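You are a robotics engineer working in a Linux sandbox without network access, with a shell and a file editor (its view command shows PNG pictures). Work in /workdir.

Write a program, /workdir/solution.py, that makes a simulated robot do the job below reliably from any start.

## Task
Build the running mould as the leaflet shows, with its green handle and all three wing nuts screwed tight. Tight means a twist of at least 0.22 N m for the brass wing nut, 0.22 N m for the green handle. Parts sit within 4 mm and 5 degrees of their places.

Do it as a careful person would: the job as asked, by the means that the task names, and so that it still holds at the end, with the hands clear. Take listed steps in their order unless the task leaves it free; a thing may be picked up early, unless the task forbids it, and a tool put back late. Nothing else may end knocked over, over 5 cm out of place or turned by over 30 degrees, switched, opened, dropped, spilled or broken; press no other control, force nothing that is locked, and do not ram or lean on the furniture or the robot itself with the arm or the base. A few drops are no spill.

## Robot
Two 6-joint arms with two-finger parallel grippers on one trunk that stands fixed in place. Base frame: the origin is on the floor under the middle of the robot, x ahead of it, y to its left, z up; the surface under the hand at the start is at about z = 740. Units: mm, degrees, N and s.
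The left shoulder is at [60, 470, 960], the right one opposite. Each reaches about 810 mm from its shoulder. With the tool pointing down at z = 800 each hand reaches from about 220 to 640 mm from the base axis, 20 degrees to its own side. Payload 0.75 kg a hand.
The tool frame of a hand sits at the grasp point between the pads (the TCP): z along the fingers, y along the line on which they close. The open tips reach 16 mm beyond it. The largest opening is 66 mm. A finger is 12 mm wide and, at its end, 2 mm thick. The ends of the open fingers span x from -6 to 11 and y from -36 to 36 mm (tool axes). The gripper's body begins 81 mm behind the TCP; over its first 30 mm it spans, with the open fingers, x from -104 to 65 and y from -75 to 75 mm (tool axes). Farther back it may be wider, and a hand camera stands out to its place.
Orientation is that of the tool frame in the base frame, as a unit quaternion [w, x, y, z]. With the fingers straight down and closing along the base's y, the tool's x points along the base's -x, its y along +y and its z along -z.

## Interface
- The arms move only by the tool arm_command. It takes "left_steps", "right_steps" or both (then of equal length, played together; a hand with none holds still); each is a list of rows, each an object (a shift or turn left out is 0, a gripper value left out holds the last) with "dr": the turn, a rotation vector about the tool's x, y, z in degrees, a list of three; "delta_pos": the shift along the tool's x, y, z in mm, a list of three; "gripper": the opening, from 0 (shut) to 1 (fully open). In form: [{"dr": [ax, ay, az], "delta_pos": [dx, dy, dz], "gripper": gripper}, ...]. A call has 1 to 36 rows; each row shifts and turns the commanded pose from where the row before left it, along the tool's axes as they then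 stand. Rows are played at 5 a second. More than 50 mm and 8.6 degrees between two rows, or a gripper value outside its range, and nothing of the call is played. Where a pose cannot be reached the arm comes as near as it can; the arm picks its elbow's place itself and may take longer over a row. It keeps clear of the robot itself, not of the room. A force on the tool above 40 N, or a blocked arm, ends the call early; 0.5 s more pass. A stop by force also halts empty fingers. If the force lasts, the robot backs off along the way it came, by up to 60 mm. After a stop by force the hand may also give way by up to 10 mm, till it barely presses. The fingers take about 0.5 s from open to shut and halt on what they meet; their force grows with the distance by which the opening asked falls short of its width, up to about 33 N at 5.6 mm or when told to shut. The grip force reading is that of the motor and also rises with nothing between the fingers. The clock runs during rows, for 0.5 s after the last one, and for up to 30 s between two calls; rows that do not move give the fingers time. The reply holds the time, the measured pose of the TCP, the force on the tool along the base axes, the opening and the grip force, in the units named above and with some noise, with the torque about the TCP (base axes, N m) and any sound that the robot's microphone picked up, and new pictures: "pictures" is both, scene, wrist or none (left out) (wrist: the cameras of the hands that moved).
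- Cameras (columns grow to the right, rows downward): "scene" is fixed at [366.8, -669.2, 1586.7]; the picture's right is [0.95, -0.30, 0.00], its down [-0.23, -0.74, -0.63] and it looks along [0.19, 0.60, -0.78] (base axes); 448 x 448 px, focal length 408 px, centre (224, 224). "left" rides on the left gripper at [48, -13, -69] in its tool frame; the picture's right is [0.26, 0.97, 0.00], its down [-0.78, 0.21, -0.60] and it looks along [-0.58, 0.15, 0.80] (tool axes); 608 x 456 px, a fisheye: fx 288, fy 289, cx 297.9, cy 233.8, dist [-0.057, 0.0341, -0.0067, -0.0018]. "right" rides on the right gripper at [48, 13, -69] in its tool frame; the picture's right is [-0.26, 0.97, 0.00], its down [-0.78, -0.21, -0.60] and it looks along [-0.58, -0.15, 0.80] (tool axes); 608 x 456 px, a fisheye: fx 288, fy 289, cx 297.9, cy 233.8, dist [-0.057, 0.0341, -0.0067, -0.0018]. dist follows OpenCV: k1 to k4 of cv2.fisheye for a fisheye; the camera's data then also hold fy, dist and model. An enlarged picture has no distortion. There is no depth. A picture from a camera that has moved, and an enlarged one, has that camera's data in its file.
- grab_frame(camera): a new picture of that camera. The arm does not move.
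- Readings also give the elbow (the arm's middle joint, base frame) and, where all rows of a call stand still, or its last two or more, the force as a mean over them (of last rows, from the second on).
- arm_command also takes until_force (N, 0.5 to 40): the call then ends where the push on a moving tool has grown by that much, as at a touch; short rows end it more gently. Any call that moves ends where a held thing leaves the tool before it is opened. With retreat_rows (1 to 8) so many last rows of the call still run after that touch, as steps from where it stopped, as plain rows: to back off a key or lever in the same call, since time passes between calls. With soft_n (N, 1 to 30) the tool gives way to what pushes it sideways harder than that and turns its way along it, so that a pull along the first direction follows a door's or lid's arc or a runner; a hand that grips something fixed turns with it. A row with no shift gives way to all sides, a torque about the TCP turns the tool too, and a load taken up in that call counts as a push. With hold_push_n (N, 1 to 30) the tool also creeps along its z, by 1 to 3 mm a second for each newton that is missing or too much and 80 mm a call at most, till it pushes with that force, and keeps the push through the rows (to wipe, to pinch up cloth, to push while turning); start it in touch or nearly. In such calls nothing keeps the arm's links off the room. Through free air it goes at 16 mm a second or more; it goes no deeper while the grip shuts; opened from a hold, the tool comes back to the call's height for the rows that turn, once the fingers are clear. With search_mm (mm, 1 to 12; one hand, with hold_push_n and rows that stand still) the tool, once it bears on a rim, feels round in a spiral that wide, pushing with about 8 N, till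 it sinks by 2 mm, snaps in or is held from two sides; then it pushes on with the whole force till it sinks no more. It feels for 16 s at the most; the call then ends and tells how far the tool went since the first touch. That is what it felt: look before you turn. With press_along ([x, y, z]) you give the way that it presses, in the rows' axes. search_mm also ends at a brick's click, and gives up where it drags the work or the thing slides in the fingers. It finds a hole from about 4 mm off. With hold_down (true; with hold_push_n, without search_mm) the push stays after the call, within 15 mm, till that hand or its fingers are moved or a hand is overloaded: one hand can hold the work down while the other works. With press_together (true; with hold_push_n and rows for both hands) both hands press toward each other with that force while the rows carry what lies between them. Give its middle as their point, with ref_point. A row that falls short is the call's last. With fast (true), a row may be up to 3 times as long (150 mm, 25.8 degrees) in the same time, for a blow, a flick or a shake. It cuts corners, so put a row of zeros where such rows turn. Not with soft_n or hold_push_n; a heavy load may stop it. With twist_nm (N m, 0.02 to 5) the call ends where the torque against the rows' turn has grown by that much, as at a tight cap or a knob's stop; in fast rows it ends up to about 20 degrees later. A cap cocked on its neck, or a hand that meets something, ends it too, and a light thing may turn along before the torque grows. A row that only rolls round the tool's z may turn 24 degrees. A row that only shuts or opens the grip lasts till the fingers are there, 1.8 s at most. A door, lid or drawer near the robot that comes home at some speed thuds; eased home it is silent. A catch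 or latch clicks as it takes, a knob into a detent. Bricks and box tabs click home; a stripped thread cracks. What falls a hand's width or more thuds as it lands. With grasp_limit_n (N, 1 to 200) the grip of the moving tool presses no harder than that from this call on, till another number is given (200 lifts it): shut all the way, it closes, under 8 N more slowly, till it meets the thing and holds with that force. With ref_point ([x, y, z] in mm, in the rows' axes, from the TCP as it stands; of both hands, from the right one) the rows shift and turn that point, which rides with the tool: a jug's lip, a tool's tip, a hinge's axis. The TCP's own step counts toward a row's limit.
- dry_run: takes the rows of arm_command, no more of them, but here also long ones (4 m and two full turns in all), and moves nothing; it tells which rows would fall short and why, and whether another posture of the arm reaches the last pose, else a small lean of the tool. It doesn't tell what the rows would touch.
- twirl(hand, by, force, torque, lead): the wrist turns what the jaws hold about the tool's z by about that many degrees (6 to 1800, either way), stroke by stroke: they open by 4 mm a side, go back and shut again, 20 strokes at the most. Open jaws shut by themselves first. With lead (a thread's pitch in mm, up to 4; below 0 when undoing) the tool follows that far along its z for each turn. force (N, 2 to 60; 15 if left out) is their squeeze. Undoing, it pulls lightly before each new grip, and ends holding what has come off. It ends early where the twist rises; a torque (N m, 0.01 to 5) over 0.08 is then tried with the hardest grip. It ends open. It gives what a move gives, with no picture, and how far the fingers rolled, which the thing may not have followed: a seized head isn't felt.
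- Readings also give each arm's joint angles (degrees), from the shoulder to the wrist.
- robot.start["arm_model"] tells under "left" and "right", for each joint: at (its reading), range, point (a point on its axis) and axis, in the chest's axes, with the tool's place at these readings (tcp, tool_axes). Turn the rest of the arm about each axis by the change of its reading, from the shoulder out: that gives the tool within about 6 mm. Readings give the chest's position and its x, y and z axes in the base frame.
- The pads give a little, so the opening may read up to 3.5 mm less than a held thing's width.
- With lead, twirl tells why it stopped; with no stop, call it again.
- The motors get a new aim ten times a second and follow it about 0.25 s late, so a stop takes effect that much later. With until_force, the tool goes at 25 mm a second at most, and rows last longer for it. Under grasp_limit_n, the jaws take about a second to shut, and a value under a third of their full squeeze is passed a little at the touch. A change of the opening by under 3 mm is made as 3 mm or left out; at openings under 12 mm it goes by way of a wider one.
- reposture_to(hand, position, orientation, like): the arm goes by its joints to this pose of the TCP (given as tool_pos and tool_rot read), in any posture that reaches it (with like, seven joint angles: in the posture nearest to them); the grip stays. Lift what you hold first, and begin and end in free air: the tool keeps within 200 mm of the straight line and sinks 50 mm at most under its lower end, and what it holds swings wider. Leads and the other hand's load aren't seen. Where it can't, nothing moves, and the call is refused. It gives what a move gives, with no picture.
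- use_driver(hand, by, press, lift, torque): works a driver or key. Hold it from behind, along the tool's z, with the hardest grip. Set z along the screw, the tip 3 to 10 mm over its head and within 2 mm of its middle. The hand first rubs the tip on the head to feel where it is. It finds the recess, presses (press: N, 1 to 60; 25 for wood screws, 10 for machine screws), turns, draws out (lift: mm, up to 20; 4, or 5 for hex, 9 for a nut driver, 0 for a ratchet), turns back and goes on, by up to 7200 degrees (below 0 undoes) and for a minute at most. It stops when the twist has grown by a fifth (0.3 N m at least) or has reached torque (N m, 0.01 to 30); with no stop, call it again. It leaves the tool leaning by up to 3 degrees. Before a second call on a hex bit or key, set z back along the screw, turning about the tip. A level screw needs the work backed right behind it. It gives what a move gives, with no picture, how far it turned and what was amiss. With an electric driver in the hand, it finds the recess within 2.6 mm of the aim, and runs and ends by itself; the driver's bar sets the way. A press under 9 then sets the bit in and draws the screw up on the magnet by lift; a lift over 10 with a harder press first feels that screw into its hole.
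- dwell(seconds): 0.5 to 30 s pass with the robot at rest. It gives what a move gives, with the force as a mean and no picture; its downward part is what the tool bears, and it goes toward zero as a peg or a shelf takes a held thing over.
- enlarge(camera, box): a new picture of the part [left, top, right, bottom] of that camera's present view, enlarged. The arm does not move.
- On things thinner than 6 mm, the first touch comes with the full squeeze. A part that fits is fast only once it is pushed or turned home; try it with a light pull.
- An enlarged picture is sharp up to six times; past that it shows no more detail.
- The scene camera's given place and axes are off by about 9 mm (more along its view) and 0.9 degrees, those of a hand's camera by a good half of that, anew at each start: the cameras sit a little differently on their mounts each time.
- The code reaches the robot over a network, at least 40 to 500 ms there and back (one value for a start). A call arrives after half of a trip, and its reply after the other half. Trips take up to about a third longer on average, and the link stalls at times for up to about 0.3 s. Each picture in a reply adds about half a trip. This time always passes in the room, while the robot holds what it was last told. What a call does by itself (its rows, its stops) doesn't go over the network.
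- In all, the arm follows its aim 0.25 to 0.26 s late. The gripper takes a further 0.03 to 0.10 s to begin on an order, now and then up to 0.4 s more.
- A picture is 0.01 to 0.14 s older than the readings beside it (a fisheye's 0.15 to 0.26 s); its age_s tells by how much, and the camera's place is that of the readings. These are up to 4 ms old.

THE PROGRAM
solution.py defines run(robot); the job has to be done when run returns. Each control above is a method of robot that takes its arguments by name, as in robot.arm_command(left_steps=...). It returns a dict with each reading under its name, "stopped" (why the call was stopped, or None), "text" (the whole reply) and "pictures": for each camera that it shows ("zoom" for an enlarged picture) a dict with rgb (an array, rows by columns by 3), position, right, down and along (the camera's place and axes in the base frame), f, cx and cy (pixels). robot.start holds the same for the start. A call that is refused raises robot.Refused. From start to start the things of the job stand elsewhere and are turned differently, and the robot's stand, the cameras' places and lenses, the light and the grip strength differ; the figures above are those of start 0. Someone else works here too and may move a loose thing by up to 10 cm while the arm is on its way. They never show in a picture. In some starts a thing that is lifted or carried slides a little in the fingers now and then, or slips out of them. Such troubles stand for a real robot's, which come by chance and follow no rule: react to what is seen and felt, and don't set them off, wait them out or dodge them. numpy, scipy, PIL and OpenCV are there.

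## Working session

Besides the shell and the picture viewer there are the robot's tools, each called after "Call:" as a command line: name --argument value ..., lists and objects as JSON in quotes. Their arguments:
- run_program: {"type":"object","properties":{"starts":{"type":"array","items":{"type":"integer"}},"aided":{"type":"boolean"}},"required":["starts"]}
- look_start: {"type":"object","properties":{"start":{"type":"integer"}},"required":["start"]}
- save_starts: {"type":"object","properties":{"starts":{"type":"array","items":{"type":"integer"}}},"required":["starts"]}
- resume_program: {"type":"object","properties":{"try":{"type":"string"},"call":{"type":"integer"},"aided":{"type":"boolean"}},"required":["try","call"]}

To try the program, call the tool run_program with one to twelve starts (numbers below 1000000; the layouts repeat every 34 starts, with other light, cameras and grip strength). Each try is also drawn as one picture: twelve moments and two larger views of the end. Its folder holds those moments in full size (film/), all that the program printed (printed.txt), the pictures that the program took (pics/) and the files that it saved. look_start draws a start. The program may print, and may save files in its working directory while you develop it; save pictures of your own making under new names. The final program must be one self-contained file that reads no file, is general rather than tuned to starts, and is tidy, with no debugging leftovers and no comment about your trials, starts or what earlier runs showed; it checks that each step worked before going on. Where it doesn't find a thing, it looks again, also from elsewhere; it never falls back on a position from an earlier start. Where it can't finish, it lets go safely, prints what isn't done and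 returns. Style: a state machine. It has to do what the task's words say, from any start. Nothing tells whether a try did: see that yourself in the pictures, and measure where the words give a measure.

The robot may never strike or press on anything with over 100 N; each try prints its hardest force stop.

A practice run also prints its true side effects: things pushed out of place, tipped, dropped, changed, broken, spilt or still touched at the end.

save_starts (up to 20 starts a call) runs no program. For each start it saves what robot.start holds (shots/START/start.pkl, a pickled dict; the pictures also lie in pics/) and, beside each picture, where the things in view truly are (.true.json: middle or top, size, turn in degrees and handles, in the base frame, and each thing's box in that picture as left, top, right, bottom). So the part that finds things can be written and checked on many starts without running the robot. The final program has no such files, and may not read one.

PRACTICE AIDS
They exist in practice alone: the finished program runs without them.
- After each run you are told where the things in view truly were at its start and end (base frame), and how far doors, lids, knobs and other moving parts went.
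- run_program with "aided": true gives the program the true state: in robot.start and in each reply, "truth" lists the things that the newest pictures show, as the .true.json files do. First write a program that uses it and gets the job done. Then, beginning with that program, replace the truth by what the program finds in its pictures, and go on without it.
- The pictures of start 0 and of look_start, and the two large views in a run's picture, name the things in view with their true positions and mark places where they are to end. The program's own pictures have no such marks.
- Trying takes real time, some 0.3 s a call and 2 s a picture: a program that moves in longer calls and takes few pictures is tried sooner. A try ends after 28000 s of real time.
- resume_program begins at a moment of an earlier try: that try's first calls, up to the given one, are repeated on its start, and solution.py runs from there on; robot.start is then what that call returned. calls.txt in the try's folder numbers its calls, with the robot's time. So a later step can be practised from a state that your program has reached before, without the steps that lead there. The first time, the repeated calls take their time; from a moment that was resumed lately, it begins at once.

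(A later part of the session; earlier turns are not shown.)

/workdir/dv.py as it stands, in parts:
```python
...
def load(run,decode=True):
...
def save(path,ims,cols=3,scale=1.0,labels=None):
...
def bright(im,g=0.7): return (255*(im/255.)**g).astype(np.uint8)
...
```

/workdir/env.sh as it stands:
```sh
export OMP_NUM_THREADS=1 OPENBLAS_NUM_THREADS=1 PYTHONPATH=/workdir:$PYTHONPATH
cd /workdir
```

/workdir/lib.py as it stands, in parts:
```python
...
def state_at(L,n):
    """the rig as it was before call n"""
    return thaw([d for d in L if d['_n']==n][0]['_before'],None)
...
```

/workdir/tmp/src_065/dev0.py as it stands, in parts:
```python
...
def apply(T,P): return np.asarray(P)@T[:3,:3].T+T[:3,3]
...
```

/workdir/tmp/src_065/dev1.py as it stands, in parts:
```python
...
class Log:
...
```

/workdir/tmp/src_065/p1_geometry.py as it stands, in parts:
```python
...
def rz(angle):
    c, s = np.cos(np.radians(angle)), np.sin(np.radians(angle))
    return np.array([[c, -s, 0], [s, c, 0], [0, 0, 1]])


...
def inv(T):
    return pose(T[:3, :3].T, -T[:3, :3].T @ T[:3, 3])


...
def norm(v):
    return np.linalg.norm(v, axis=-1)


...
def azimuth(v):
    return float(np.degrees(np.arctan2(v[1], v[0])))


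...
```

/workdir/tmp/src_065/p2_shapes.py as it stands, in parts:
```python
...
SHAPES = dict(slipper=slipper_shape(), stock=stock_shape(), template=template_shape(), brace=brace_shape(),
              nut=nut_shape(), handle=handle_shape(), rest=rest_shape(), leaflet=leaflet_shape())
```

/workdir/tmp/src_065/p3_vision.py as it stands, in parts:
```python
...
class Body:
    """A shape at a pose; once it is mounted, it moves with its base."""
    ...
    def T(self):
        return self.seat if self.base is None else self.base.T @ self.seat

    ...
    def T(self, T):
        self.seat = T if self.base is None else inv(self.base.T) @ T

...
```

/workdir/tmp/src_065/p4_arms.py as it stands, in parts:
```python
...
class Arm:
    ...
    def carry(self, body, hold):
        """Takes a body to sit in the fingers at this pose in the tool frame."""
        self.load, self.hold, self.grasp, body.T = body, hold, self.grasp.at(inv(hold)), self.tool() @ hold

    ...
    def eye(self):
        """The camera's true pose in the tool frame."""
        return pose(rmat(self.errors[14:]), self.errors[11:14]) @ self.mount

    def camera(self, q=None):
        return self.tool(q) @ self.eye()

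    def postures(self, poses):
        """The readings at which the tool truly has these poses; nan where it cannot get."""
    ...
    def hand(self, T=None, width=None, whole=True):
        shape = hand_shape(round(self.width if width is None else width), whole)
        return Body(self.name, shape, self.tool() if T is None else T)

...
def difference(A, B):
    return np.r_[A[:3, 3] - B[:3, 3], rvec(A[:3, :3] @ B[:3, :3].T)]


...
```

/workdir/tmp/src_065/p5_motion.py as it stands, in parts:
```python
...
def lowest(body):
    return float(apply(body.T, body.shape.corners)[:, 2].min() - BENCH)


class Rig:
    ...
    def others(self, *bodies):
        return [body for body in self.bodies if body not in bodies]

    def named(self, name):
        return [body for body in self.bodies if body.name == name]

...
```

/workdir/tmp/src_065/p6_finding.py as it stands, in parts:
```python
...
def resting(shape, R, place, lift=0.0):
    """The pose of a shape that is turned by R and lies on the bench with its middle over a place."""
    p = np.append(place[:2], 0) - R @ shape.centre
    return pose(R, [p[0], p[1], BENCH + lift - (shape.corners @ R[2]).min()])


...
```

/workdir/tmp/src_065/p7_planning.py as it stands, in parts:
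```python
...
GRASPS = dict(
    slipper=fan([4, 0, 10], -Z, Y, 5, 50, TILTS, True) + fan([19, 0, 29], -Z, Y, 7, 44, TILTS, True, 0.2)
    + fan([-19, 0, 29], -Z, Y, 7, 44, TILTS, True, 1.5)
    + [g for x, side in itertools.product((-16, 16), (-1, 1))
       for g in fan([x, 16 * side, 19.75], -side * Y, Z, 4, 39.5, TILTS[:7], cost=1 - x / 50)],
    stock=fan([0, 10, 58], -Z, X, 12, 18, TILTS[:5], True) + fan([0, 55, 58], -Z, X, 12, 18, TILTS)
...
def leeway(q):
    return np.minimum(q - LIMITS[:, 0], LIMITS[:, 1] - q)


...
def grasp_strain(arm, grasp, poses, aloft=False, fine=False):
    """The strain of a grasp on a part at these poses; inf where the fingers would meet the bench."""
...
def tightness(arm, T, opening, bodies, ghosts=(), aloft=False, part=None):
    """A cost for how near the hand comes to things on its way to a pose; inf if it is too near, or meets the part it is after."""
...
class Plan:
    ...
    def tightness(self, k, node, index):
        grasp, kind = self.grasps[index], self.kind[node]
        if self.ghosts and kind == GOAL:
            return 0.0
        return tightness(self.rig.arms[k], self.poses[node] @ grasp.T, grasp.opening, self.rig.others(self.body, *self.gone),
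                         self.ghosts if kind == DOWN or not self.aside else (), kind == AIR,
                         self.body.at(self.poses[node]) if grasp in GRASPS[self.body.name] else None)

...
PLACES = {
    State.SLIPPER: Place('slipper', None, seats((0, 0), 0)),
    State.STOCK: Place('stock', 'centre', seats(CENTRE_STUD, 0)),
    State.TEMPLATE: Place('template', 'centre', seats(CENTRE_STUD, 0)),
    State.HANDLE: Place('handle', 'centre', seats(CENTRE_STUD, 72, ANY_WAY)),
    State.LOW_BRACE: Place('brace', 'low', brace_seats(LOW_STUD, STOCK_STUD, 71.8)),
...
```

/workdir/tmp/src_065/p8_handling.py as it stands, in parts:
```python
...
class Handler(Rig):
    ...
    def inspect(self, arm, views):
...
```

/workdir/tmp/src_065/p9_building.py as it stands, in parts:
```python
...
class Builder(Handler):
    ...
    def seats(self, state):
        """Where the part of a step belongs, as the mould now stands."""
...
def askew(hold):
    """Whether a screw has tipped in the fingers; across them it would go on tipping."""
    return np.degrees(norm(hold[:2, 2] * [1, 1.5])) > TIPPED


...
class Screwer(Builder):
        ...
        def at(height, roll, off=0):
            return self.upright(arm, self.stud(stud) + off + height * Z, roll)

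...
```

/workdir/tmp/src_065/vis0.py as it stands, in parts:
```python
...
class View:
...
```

View /workdir/runs/065_start533396/film.png

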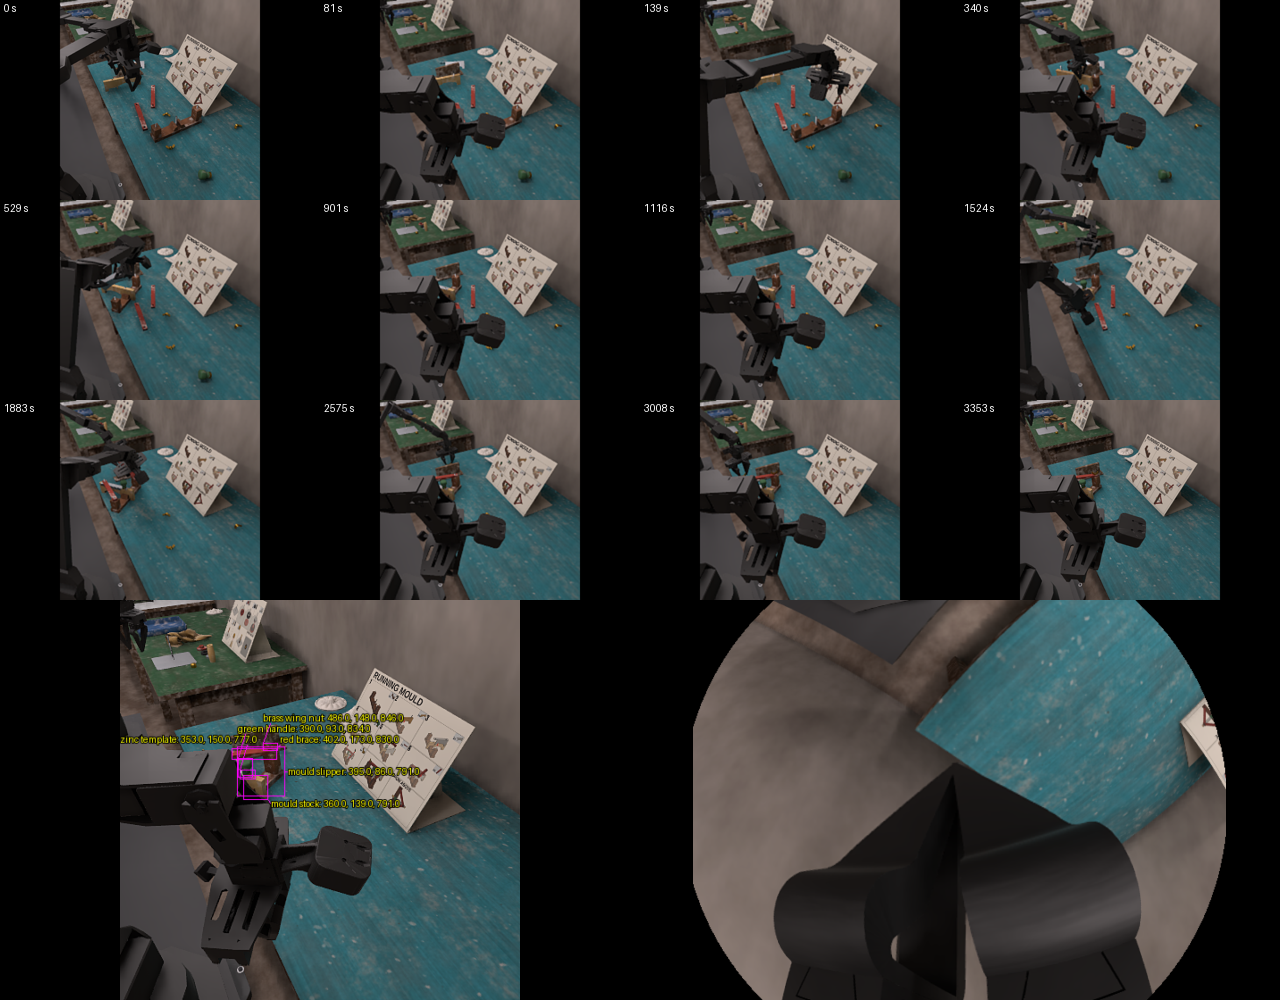

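View /workdir/runs/065_start623627/film.png

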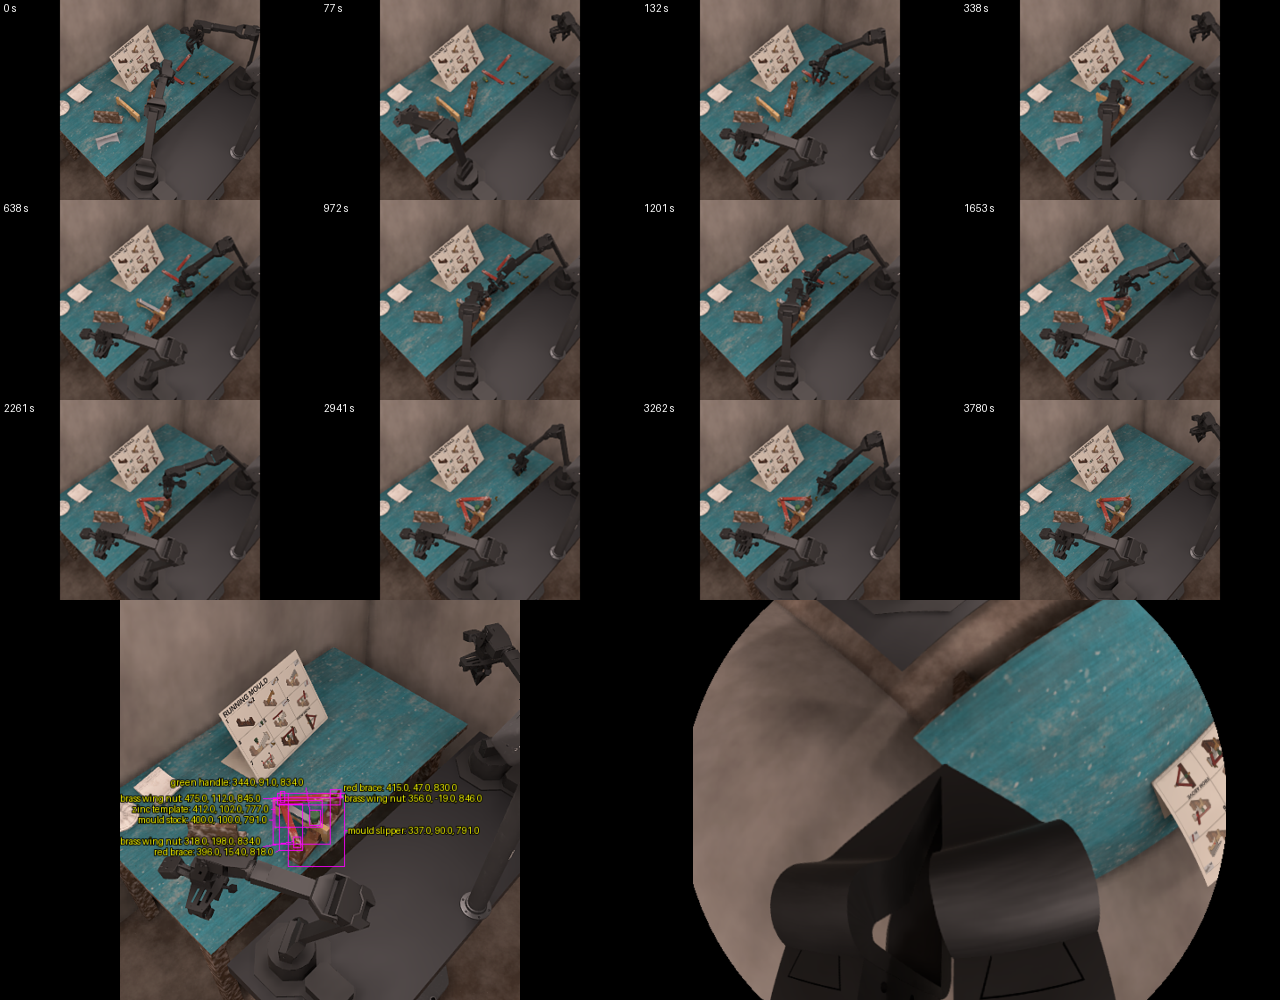

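```bash
. /workdir/env.sh; cd /workdir; python - <<'E'
import glob,os,cv2,dv
ims=[];lab=[]
for r in sorted(glob.glob('runs/065_*')):
    fs=sorted(glob.glob(r+'/pics/*.png'),key=lambda f:int(os.path.basename(f).split('_')[0]))
    for f in fs[-3:-1] if '533396' not in r else fs[-3:]+fs[-4:-3]:
        im=cv2.imread(f)[...,::-1]; ims.append(dv.bright(im[20:400,90:520].copy(),0.75)); lab.append(r.split('start')[1]+' '+os.path.basename(f)[:-4])
dv.save('tmp/a.png',ims[:12],4,1.0,lab[:12]); dv.save('tmp/b.png',ims[12:],4,1.0,lab[12:])
E
cat runs/065_start623627/pics/$(ls runs/065_start623627/pics | sort -n | tail -2 | head -1) | head -c 900
```

```text
{"position": [320.7, -8.5, 1028.4], "right": [-0.7924, -0.4036, -0.4574], "down": [-0.5962, 0.6707, 0.4412], "along": [0.1286, 0.6223, -0.7721], "f": 288.0, "cx": 297.9, "cy": 233.8, "fy": 289.0, "dist": [-0.057, 0.0341, -0.0067, -0.0018], "model": "fisheye", "age_s": 0.221}
```

View /workdir/tmp/a.png

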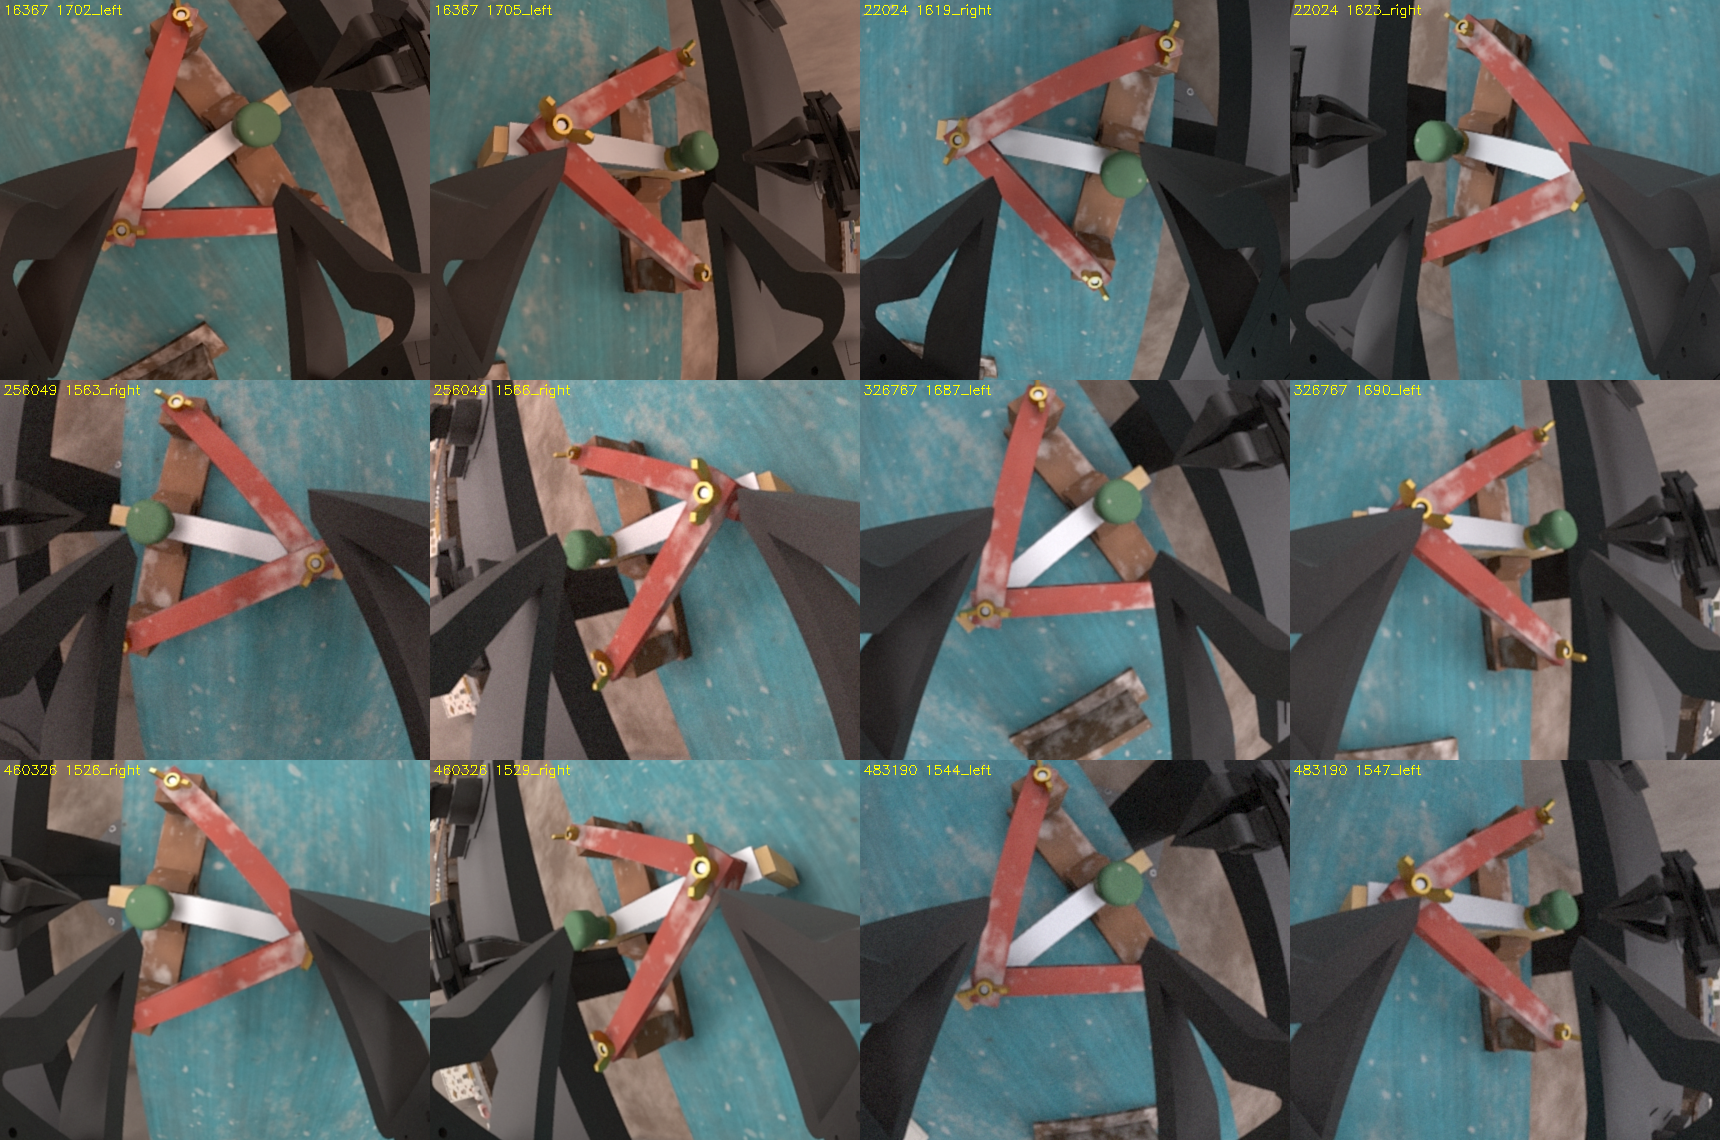

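View /workdir/tmp/b.png

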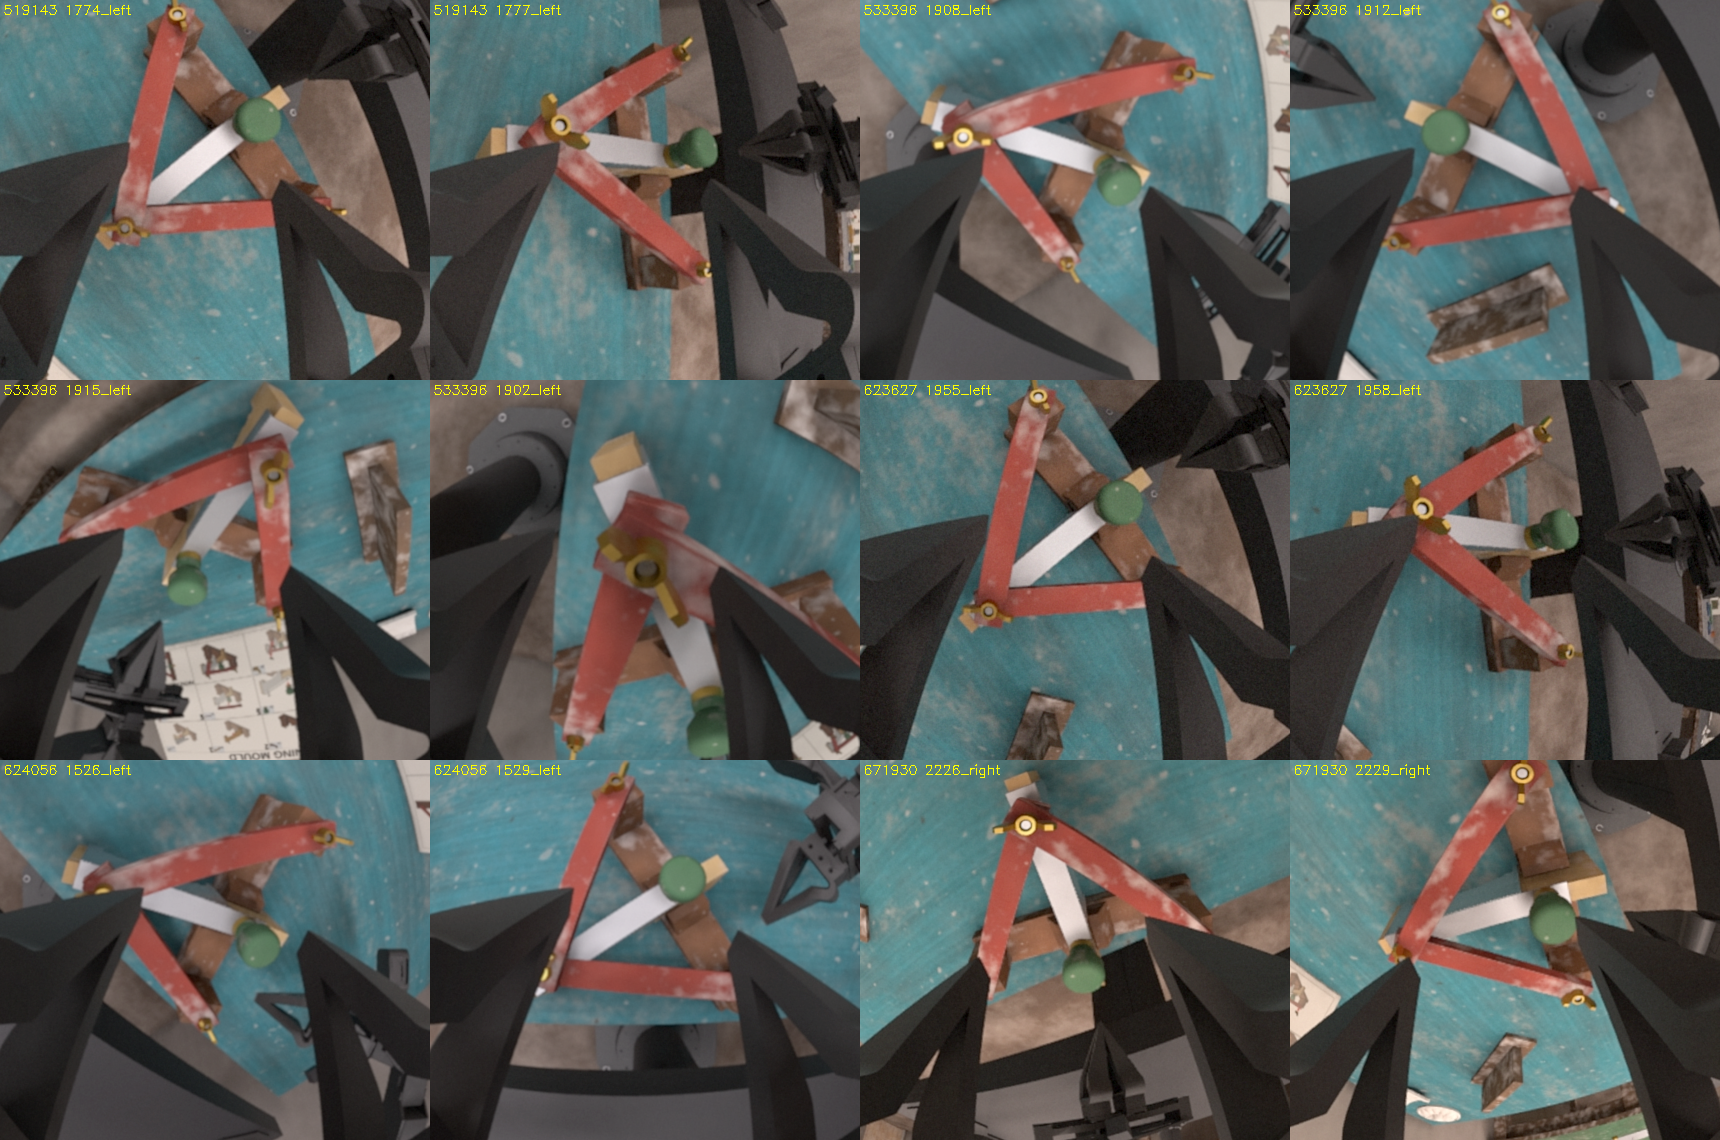

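```bash
. /workdir/env.sh; cd /workdir; cat > t_end.py <<'E'
import numpy as np
from lib import PLACES,State,SHAPES,apply,azimuth
E={22024:((290,-57,-103),(353,-72,-102),(365,-74,-102),(370,-18,130),(346,-126,26),(297,-59),(314,50),(265,-165),(427,-88)),
533396:((395,86,34),(360,139,34),(353,150,34),(311,114,-95),(402,173,162),(390,93),None,(486,148),(318,202)),
460326:((336,-79,-102),(399,-91,-101),(411,-94,-101),(416,-38,131),(394,-146,26),(344,-80),(359,29),(314,-186),(473,-106)),
624056:((358,28,32),(323,82,32),(317,92,32),(275,57,-96),(367,115,161),(353,34),(265,-31),(450,87),(283,146)),
623627:((337,90,-80),(400,100,-81),(412,102,-81),(396,154,152),(415,47,-132),(344,91),(318,198),(356,-19),(475,112)),
16367:((307,68,-84),(371,74,-84),(383,75,-84),(372,130,148),(383,21,44),(315,69),(296,177),(319,-41),(446,82)),
519143:((337,88,-81),(402,97,-82),(414,98,-82),(399,152,-29),(416,45,47),(345,89),(321,197),(354,-21),(477,107)),
671930:((334,-48,-102),(397,-62,-102),(408,-64,-102),(413,-8,130),(392,-117,-153),(342,-50),(357,59),(312,-156),(471,-77)),
256049:((341,-86,-103),(404,-101,-103),(415,-104,-103),(422,-50,-51),(398,-155,25),(349,-88),(366,21),(317,-194),(477,-118)),
326767:((289,70,-81),(354,79,-81),(366,81,-81),(351,134,151),(367,27,47),(297,71),(273,178),(306,-39),(428,90)),
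483190:((338,95,-82),(403,103,-83),(415,104,-83),(401,158,149),(416,50,46),(346,96),(324,204),(353,-14),(478,113))}
nom=[(apply(p.seats[0],(SHAPES[p.part].corners.min(0)+SHAPES[p.part].corners.max(0))/2)[:2],azimuth(p.seats[0][:3,0])) for p in PLACES.values()]
for s,e in E.items():
    a=np.radians(e[0][2]); R=np.array([[np.cos(a),np.sin(a)],[-np.sin(a),np.cos(a)]]); d=[];t=[]
    for p,(n,y) in zip(e[1:],nom[1:]):
        if p is None: continue
        d.append(np.linalg.norm(R@np.subtract(p[:2],e[0][:2])-(n-nom[0][0])))
        if len(p)>2: t.append(abs((p[2]-e[0][2]-y+90)%180-90))
    print(s,np.round(d,1),'max deg',round(max(t),1))
E
timeout 100 python t_end.py; python - <<'E'
import glob,re
for r in sorted(glob.glob('/workdir/runs/065_*')):
    C=[l.split() for l in open(r+'/calls.txt')]; out=[];n=0;p=0
    for c in C:
        dt=float(c[1])-p; p=float(c[1])
        if c[3]=='arm_command' and dt<2.6: n+=1
        else:
            if n>=6: out.append(f'{c[0]}:{n}')
            n=0
    print(r.split('start')[1],' '.join(out))
E
```

```text
22024 [  0.5   0.5  82.9 109.6  83.2   0.8   0.9   0.8] max deg 77.2
533396 [  1.2   1.   82.3 109.5  82.6   0.5   1.3] max deg 76.2
460326 [  1.4   0.9  83.8 108.5  83.3   0.4   1.1   2.1] max deg 76.2
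624056 [  1.1   1.   81.8 108.7  83.8   0.8   1.5   1.1] max deg 77.2
623627 [  1.3   1.3  80.8 110.9  83.4   0.3   0.7   2.3] max deg 76.2
16367 [  0.8   1.   83.6 109.7  82.9   0.6   0.6   0.7] max deg 76.2
519143 [  1.7   2.4  82.8 109.8  82.7   1.3   0.4   3.4] max deg 76.2
671930 [  0.6   0.8  82.5 110.4  82.5   0.6   1.    0.1] max deg 77.2
256049 [  0.5   1.   82.4 109.4  82.6   0.3   1.1   0.7] max deg 76.2
326767 [  1.7   1.7  82.8 109.7  82.7   1.4   0.4   2. ] max deg 76.2
483190 [  1.5   2.1  82.8 110.4  82.8   1.3   0.3   2. ] max deg 76.2
16367 97:7 111:7 275:7 295:6 399:6 546:23 567:20 618:7 715:6 978:14 1067:7 1163:6 1205:12 1252:7 1280:6 1292:7 1307:6 1501:6 1553:6 1588:15 1624:18
22024 262:6 519:22 544:24 563:18 598:17 613:14 645:14 894:6 920:7 1023:6 1054:12 1231:13 1335:6 1360:7 1546:16
256049 151:7 162:6 200:7 437:7 518:6 570:21 591:20 616:7 1000:6 1032:6 1082:12 1159:6 1218:6 1250:13 1269:6 1297:7 1322:7 1363:6 1459:17 1490:14
326767 88:6 219:6 331:6 349:6 479:7 533:6 580:22 602:21 847:6 894:7 1049:14 1069:7 1115:7 1207:6 1259:13 1309:7 1348:7 1412:7 1488:6 1500:6 1542:6 1577:15 1613:19
460326 121:7 137:6 410:6 422:6 471:20 492:20 718:7 857:6 869:6 899:6 957:12 994:6 1025:7 1097:6 1187:13 1253:7 1354:6 1377:6 1414:16 1452:18
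483190 86:6 469:21 491:21 508:16 632:6 732:6 1006:12 1025:6 1070:7 1210:17 1253:6 1374:6 1408:14 1440:15 1472:15
519143 87:7 137:6 150:7 278:7 398:6 424:6 449:6 563:24 586:22 600:13 629:7 742:6 1040:8 1069:7 1159:7 1242:6 1304:16 1400:6 1441:6 1453:6 1485:13 1503:6 1524:7 1552:6 1613:6 1625:6 1697:18
533396 271:7 398:6 612:6 639:7 669:7 780:20 803:22 824:20 1053:6 1073:6 1161:6 1173:7 1353:13 1397:6 1415:6 1445:7 1508:6 1593:13 1613:6 1634:8 1660:7 1799:15 1828:12
623627 88:6 207:6 228:7 362:6 497:20 519:21 538:18 570:15 603:15 611:6 642:13 656:12 687:13 697:9 956:6 1035:6 1111:11 1129:6 1161:6 1489:6 1530:6 1582:6 1635:16 1701:6 1759:6 1841:18 1872:14
624056 133:6 154:6 404:6 533:21 556:22 567:10 595:6 707:7 787:6 901:6 982:15 1046:6 1092:6 1125:6 1137:6 1149:6 1200:13 1275:7 1350:6 1391:6 1423:15 1452:11
671930 329:6 340:6 379:6 415:6 487:21 503:13 528:6 915:6 938:8 963:6 1099:15 1213:6 1270:6 1349:14 1499:6 1526:6 1769:6 1903:6 1993:6 2005:6 2017:6 2040:6 2062:6 2099:17 2140:21
```

```bash
. /workdir/env.sh; cd /workdir; python - <<'E'
import glob,os,json,numpy as np
for s in ('623627','671930'):
    fs=sorted(glob.glob(f'runs/065_start{s}/pics/*.json'),key=lambda f:int(os.path.basename(f).split('_')[0]))
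    out=[];prev=None
    for f in fs:
        n=int(os.path.basename(f).split('_')[0]); d=json.load(open(f))
        if n>(1050 if s=='623627' else 1450):
            p=np.array(d['position'])
            if p[2]>1060:
                if not out or out[-1]!='S': out.append('S')
            elif prev is None or np.linalg.norm(p-prev)>25 or out[-1]=='S': out.append(f"{n}{os.path.basename(f).split('_')[1][0]}({p[0]:.0f},{p[1]:.0f},{p[2]:.0f})")
            else: out.append(str(n))
            prev=p
    print(s,' '.join(out))
E
```

```text
623627 1053l(355,164,925) 1056 1059 1062 1067l(366,197,914) 1071l(268,209,911) 1083 1092 1105 1113 1121 1132 1144 1151l(308,250,946) 1162l(272,197,965) 1165l(273,198,920) 1177l(290,241,916) 1185r(284,-438,873) 1188r(284,-438,844) 1195r(282,-438,874) 1199r(415,-117,1042) 1205l(492,74,922) 1208l(482,42,928) 1215 1220l(266,-118,830) 1228 1233r(374,-195,877) 1236r(374,-196,845) 1241r(373,-198,874) 1244r(398,-0,960) 1249 1252 1255 1258 1261 1266r(377,25,927) 1270r(328,-60,926) 1276l(299,602,1022) 1279l(354,583,1033) 1282l(474,584,1001) 1285l(498,270,1056) 1288l(543,214,1024) 1291l(499,-7,1049) 1294l(575,210,1040) 1297l(311,127,1015) 1300l(244,175,1018) S 1306l(550,525,1042) 1311r(300,-604,1023) 1314r(353,-583,1032) 1317r(477,-585,1001) 1320r(498,-270,1054) 1323r(541,-215,1025) 1326r(499,8,1049) 1329r(578,-211,1042) 1332r(312,-127,1016) 1335r(244,-174,1019) S 1341r(550,-526,1042) 1345r(128,-34,1038) 1348r(335,-148,1036) S 1356r(328,-60,972) 1360l(312,603,1034) 1364l(359,616,1047) 1367l(488,609,996) S 1373l(540,200,1015) 1376l(524,44,1042) 1379l(600,246,1047) 1382l(302,166,1005) 1385l(248,166,1014) S 1391l(554,477,1048) 1395r(313,-573,1014) 1398r(352,-570,1033) 1401r(461,-596,1002) S 1407r(535,-209,1018) 1410r(494,1,1057) 1413r(574,-177,1049) 1417r(318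,-125,1030) 1420r(242,-182,1021) S 1426r(542,-554,1034) 1431r(218,-117,1037) S 1437l(210,302,1037) 1442r(329,-60,972) 1446l(311,621,1025) 1449l(351,598,1042) 1452l(489,599,1004) S 1458l(547,185,1037) 1461l(539,27,1056) 1464l(581,233,1030) 1467l(287,138,1009) 1470l(234,186,1024) S 1476l(547,481,1040) 1480r(324,-592,1027) 1483 1486r(474,-580,988) S 1493r(553,-179,1034) 1496r(507,9,1058) 1499r(593,-258,1042) 1502r(291,-145,1009) 1505r(244,-162,1017) S 1511r(550,-476,1045) 1515r(278,-150,1001) S 1521r(198,-22,1004) 1525r(412,-314,818) 1529r(413,-315,789) 1536r(414,-314,818) 1539r(408,-385,888) 1546 1550r(338,-385,879) 1553r(332,-387,844) 1562r(334,-386,874) 1566r(400,1,961) 1572 1575 1578 1581 1584 1587 1592r(376,23,933) 1596r(327,-63,928) 1608 1618 1628 1637 1649 1661 1670 1678r(301,-10,964) 1689r(330,-67,973) 1692r(330,-67,927) 1709r(299,-26,926) 1718r(303,-129,880) 1722r(312,-123,850) 1727r(318,-118,883) 1731r(408,-29,969) 1738l(219,-7,1015) 1741l(249,-4,1004) 1748 1753l(377,334,884) 1760 1764l(344,393,878) 1768l(343,398,844) 1776l(342,396,874) 1780l(515,77,963) 1786 1789 1792 1795 1798 1804l(523,109,928) 1808l(424,114,927) 1819 1828 1840 1849 1858 1868 1877 1884l(430,140,966) 1896l(452,80,980) 1899l(452,81,933) 1918l(446,158,928) 1931l(428,130,978) 1934l(429,130,929) 1949l(468,167,926) S 1958l(554,200,1001) 1961r(321,-8,1028)
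671930 1453r(602,-238,873) 1461 1465r(542,-326,865) 1468r(541,-309,839) 1480l(298,603,1021) 1483l(352,584,1032) 1486l(474,585,1000) 1489l(498,271,1054) 1492l(541,215,1026) 1495l(496,-9,1047) 1498l(577,211,1040) 1502l(311,127,1015) 1505l(243,176,1017) S 1511l(550,525,1042) 1515r(299,-603,1023) 1518r(353,-584,1032) 1521r(474,-586,1000) 1524r(498,-272,1057) 1527r(541,-216,1025) 1530r(499,6,1050) 1533r(577,-213,1040) 1536r(312,-128,1015) 1539r(244,-176,1018) S 1545r(550,-524,1042) 1549r(453,-350,913) 1552r(553,-260,972) 1555r(451,-195,913) 1559r(552,-274,849) 1563r(553,-275,819) 1572r(552,-274,848) 1575r(565,-303,847) 1581 1585r(470,-190,852) 1591r(476,-198,826) 1599r(481,-208,860) 1602r(352,-48,1049) 1607l(487,63,995) 1611l(467,37,1000) 1620 1624l(362,216,881) 1630 1634l(329,151,877) 1637l(326,147,845) 1642l(325,149,874) 1646 1652 1656 1660l(325,146,844) 1666l(324,146,874) 1669 1676 1680 1686l(327,145,843) 1691l(325,146,875) 1694l(312,271,876) 1701 1705l(301,601,1013) 1708l(333,562,1029) 1711l(471,559,1002) 1714l(491,250,1051) 1717l(545,214,1051) 1720l(510,-7,1056) 1723l(553,214,1026) 1727l(301,110,1036) 1730l(216,167,1023) S 1737l(544,511,1045) 1741r(308,-556,1008) 1744r(348,-603,1037) 1747r(487,-577,1018) S 1753r(531,-163,1013) S 1759r(591,-212,1046) 1762r(314,-124,1007) 1765r(225,-151,1014) S 1771r(537,-530,1032) 1776l(312,270,876) 1781l(310,272,842) 1787l(310,273,873) 1790l(327,147,875) 1796 1800 1806l(326,145,844) 1812l(324,146,874) 1814 1821 1825 1829l(326,145,844) 1834l(325,146,873) 1837 1845 1849 1853l(325,146,845) 1858l(324,146,874) 1860 1866 1870 1874l(325,145,844) 1880l(325,147,874) 1883 1889 1893l(273,592,1020) 1896l(375,549,1026) 1899l(483,604,997) 1902l(496,276,1054) 1905l(534,189,1007) 1908l(523,46,1030) 1911l(584,253,1048) 1915l(320,94,1021) 1918l(242,164,1020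) S 1925l(541,493,1031) 1929r(288,-573,1012) 1932r(387,-579,1049) 1935r(488,-578,1011) 1938r(471,-261,1039) 1941r(568,-204,1027) 1944r(526,-24,1041) 1947r(559,-188,1048) 1951r(306,-109,1037) 1954r(274,-166,1011) S 1960r(552,-494,1044) 1966r(276,139,833) 1972r(279,140,800) 1980r(280,140,832) 1984r(534,-283,825) 1990 1994r(515,-246,879) 1998r(515,-245,846) 2003r(517,-245,877) 2006r(510,-70,964) 2009r(432,-145,974) 2016 2020r(406,-47,973) 2026r(407,-47,943) 2031r(408,-46,973) 2035r(508,-67,964) 2040 2043 2046 2049 2052 2055 2060r(493,-42,938) 2064r(424,-114,930) 2076 2088 2100 2111 2124 2134 2145r(472,-24,960) 2157r(419,-56,971) 2160r(420,-54,924) 2178r(499,-33,930) 2194r(466,-118,971) 2197r(467,-116,930) 2220r(419,-61,926) 2226r(482,-116,1038) 2229r(316,-159,1035) S
```

```bash
. /workdir/env.sh; cd /workdir; sed -i 's/^for s,e in E.items():/nom=[nom[i] for i in (0,1,2,4,5,3,6,7,8)]\nfor s,e in E.items():/' t_end.py; timeout 100 python t_end.py; python - <<'E'
import glob,cv2,dv
def get(s,n): return dv.bright(cv2.imread(glob.glob(f'runs/065_start{s}/pics/{n}_*.png')[0])[...,::-1][40:400,110:510].copy(),0.75)
A=[('623627',n) for n in (1244,1255,1261,1266,1270,1348,1356,1525)]+[('671930',n) for n in (1634,1637,1642,1652,1656,1660,1666,1676)]
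dv.save('tmp/a.png',[get(*a) for a in A],4,1.0,[f'{a[0]} {a[1]}' for a in A])
E
```

```text
22024 [0.5 0.5 1.3 0.4 0.8 0.8 0.9 0.8] max deg 1.2
533396 [1.2 1.  1.  1.9 0.6 0.5 1.3] max deg 0.8
460326 [1.4 0.9 1.8 1.7 0.7 0.4 1.1 2.1] max deg 1.2
624056 [1.1 1.  1.4 1.6 1.1 0.8 1.5 1.1] max deg 0.8
623627 [1.3 1.3 2.4 1.1 1.  0.3 0.7 2.3] max deg 1.0
16367 [0.8 1.  1.1 0.7 0.2 0.6 0.6 0.7] max deg 0.2
519143 [1.7 2.4 1.9 1.3 0.3 1.3 0.4 3.4] max deg 1.0
671930 [0.6 0.8 1.2 1.2 0.4 0.6 1.  0.1] max deg 0.8
256049 [0.5 1.  1.9 1.2 0.3 0.3 1.1 0.7] max deg 0.2
326767 [1.7 1.7 1.9 0.5 0.3 1.4 0.4 2. ] max deg 0.2
483190 [1.5 2.1 1.8 1.1 0.1 1.3 0.3 2. ] max deg 1.0
```

View /workdir/tmp/a.png

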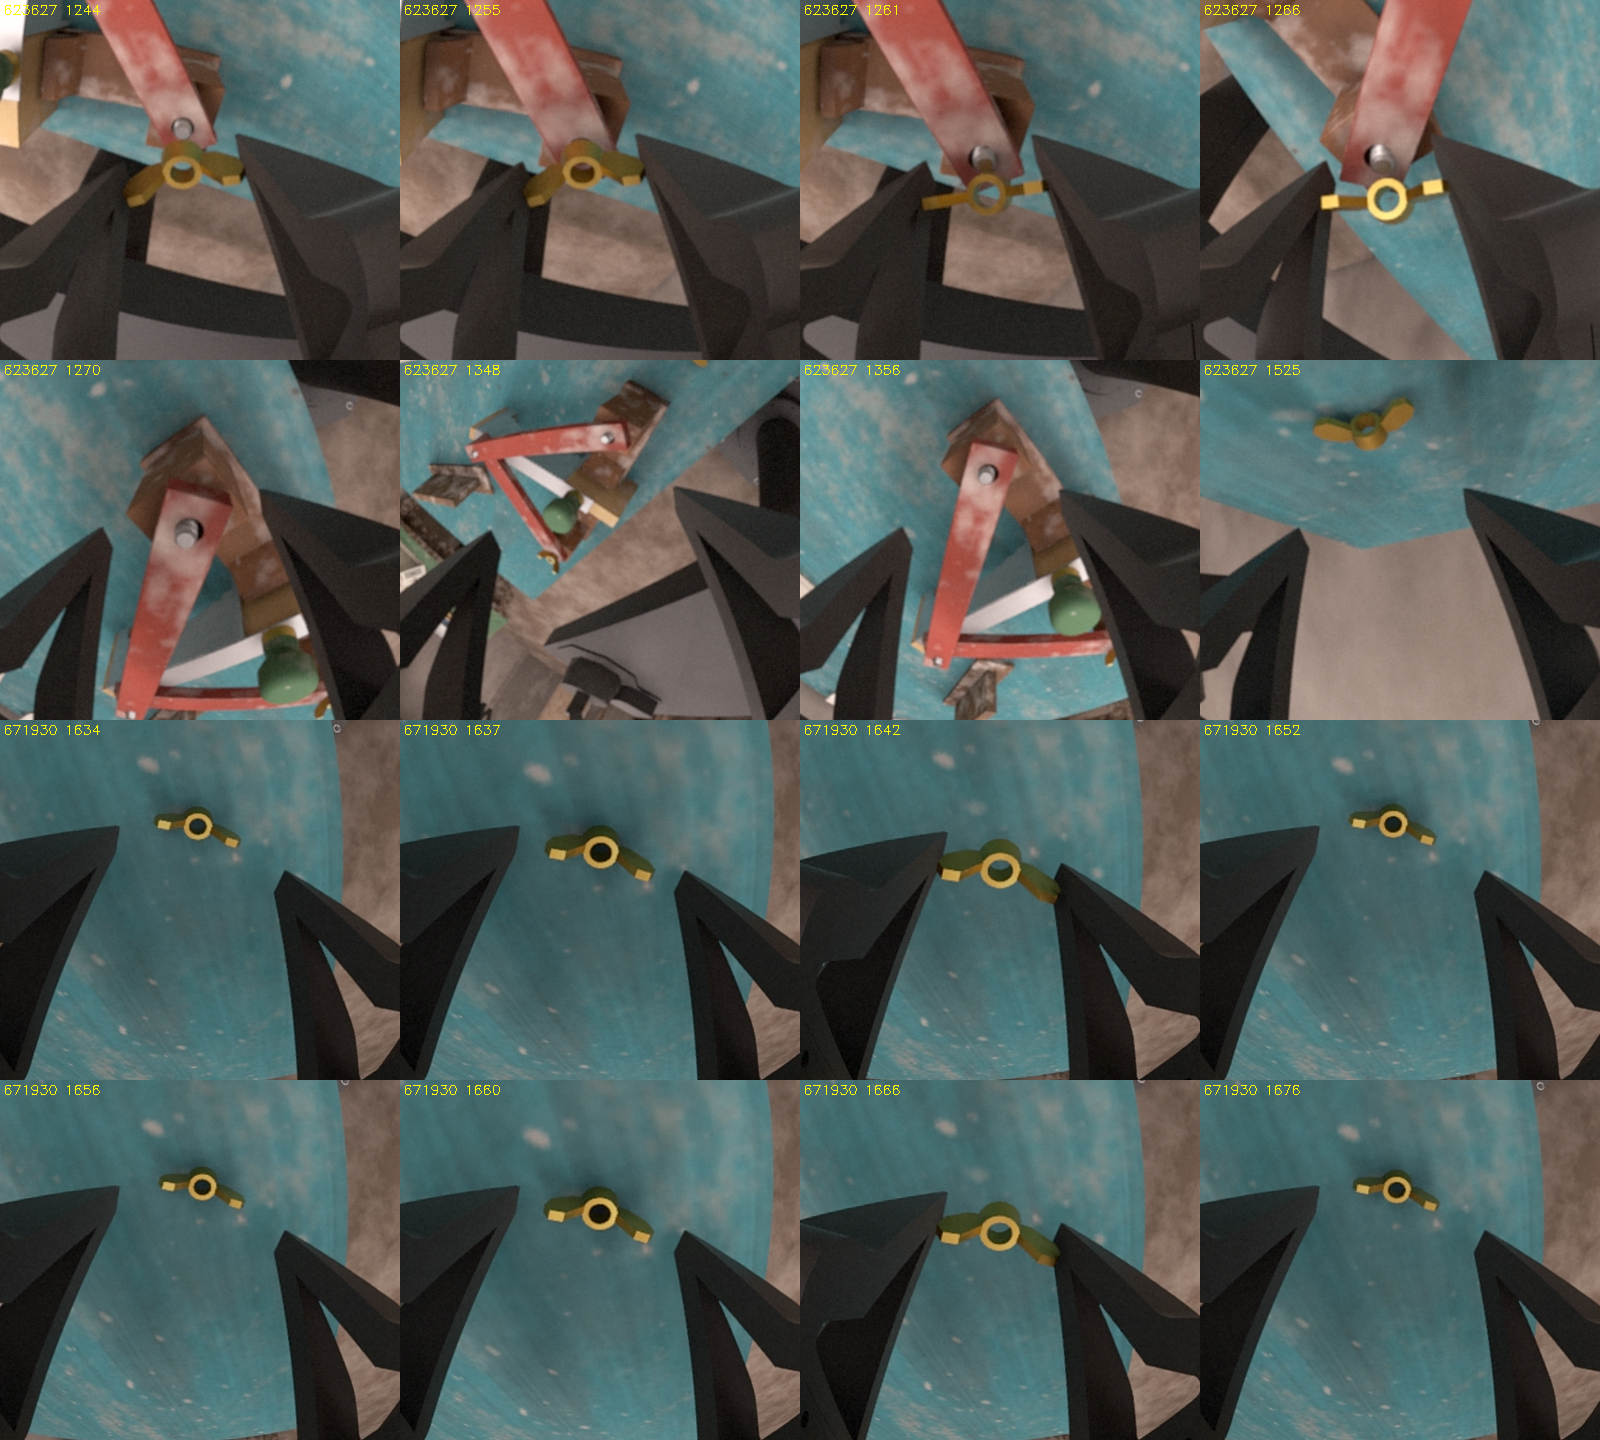

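```bash
. /workdir/env.sh; cd /workdir; ls -l --time-style=full-iso runs/065_*/film.png | awk '{print $7}' | cut -c1-8 | sort | tr '\n' ' '; cat > t_z.py <<'E'
from lib import *
import lib
lib.trace=lambda r,*a: print('   ',*a)
L=dv.load('064_start77',False); rig=state_at(L,1188); rig.robot=Log.__new__(Log)
b=[b for b in rig.named('nut') if not b.base][0]; print(b.T,lowest(b))
ideal=resting(b.shape,rz(round(azimuth(b.T[:3,0])/30)*30),np.array([380.,-160]))
arm=rig.arms[0]
for i,g in enumerate(GRASPS['nut']):
    c=grasp_strain(arm,g,np.array([ideal,b.T]))
    if np.isfinite(c).any():
        print(i,c,[(round(lowest(arm.hand(T@g.T,g.opening)),1),leeway(arm.postures(T@g.T)).round(1)[[1,2,4]],round(tightness(arm,T@g.T,g.opening,rig.others(b),part=b.at(T)),1)) for T in (ideal,b.T)])
# the swung nut of 623627
import json,cv2
rig=state_at(L,1000); rig.robot=Log.__new__(Log); arm=rig.arms[1]; nut=Body('nut',SHAPES['nut'],np.eye(4)); rig.bodies=[nut]
for g in GRASPS['nut'][:2]:
    arm.grasp,arm.width,arm.sureness,arm.illusion=g,39.5,0.55,np.zeros(3); arm.carry(nut,inv(g.T))
    for n in (1244,1249,1252,1255,1258,1261,1266):
        p=json.load(open(f'runs/065_start623627/pics/{n}_right.json')); p['rgb']=cv2.imread(f'runs/065_start623627/pics/{n}_right.png')[...,::-1].copy()
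        v=View(p,arm.camera(),[arm.hand(whole=False)]); v.arm,v.q,v.width=arm,arm.q,39.5
        print(n,np.round(p['position'],1),end=''); rig.inspect(arm,[v])
    print(difference(arm.hold,inv(g.T)),askew(arm.hold)); break
E
timeout 200 python t_z.py
```

```text
00:00:00 00:00:00 00:00:00 00:00:00 00:00:00 00:00:00 00:00:00 00:00:00 00:00:00 00:00:00 00:00:00 [[  -0.87    0.5     0.02  379.59]
 [  -0.5    -0.87   -0.02 -159.65]
 [   0.01   -0.03    1.    739.97]
 [   0.      0.      0.      1.  ]] -0.2527039138311693
4 [0.99 1.01] [(6.4, array([ 7.8, 52.7, 12.7]), inf), (8.0, array([ 7.4, 51.1, 15.4]), inf)]
5 [0.34 0.27] [(8.3, array([ 7.3, 50.8, 14.1]), inf), (8.0, array([ 6.8, 49. , 16.8]), inf)]
24 [1.34  inf] [(9.1, array([ 3.1, 37.9, 32.7]), np.float64(1.5)), (8.8, array([ 1.9, 34.8, 36.1]), np.float64(1.0))]
25 [0.9 inf] [(9.1, array([ 1.7, 34.3, 34.9]), np.float64(0.0)), (8.8, array([ 0.2, 30.6, 38.5]), np.float64(0.0))]
1244 [398.3  -0.2 960.1]    inspect nut 0.20 [ 2.95 -1.38 -0.41  2.32  8.22 -2.8 ] 39.5 [0. 0. 0.]
1249 [397.7   0.3 940.9]    inspect nut 0.16 [ 1.96  0.47 -3.84  1.34 -0.06 -1.52] 39.5 [0. 0. 0.]
1252 [397.6  -0.1 939.5]    inspect nut 0.21 [ -5.99  -0.14  -3.49   0.69 -41.42  -1.39] 39.5 [0. 0. 0.]
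1255 [399.1   1.8 937.5]    inspect nut 0.17 [ -4.52  -0.35  -6.36   0.52 -42.35  -0.97] 39.5 [0. 0. 0.]
1258 [397.1   1.2 932.9]    inspect nut 0.15 [-0.7   0.35  3.59 -0.32 14.48 -0.3 ] 39.5 [0. 0. 0.]
1261 [400.2   1.2 931.1]    inspect nut 0.13 [-2.9  -0.33 -0.73  0.43 -1.4  -0.26] 39.5 [0. 0. 0.]
1266 [377.1  25.3 926.7]    inspect nut 0.14 [-11.3   -0.72   2.56   1.13 -10.61   1.24] 39.5 [0. 0. 0.]
[0. 0. 0. 0. 0. 0.] False
```

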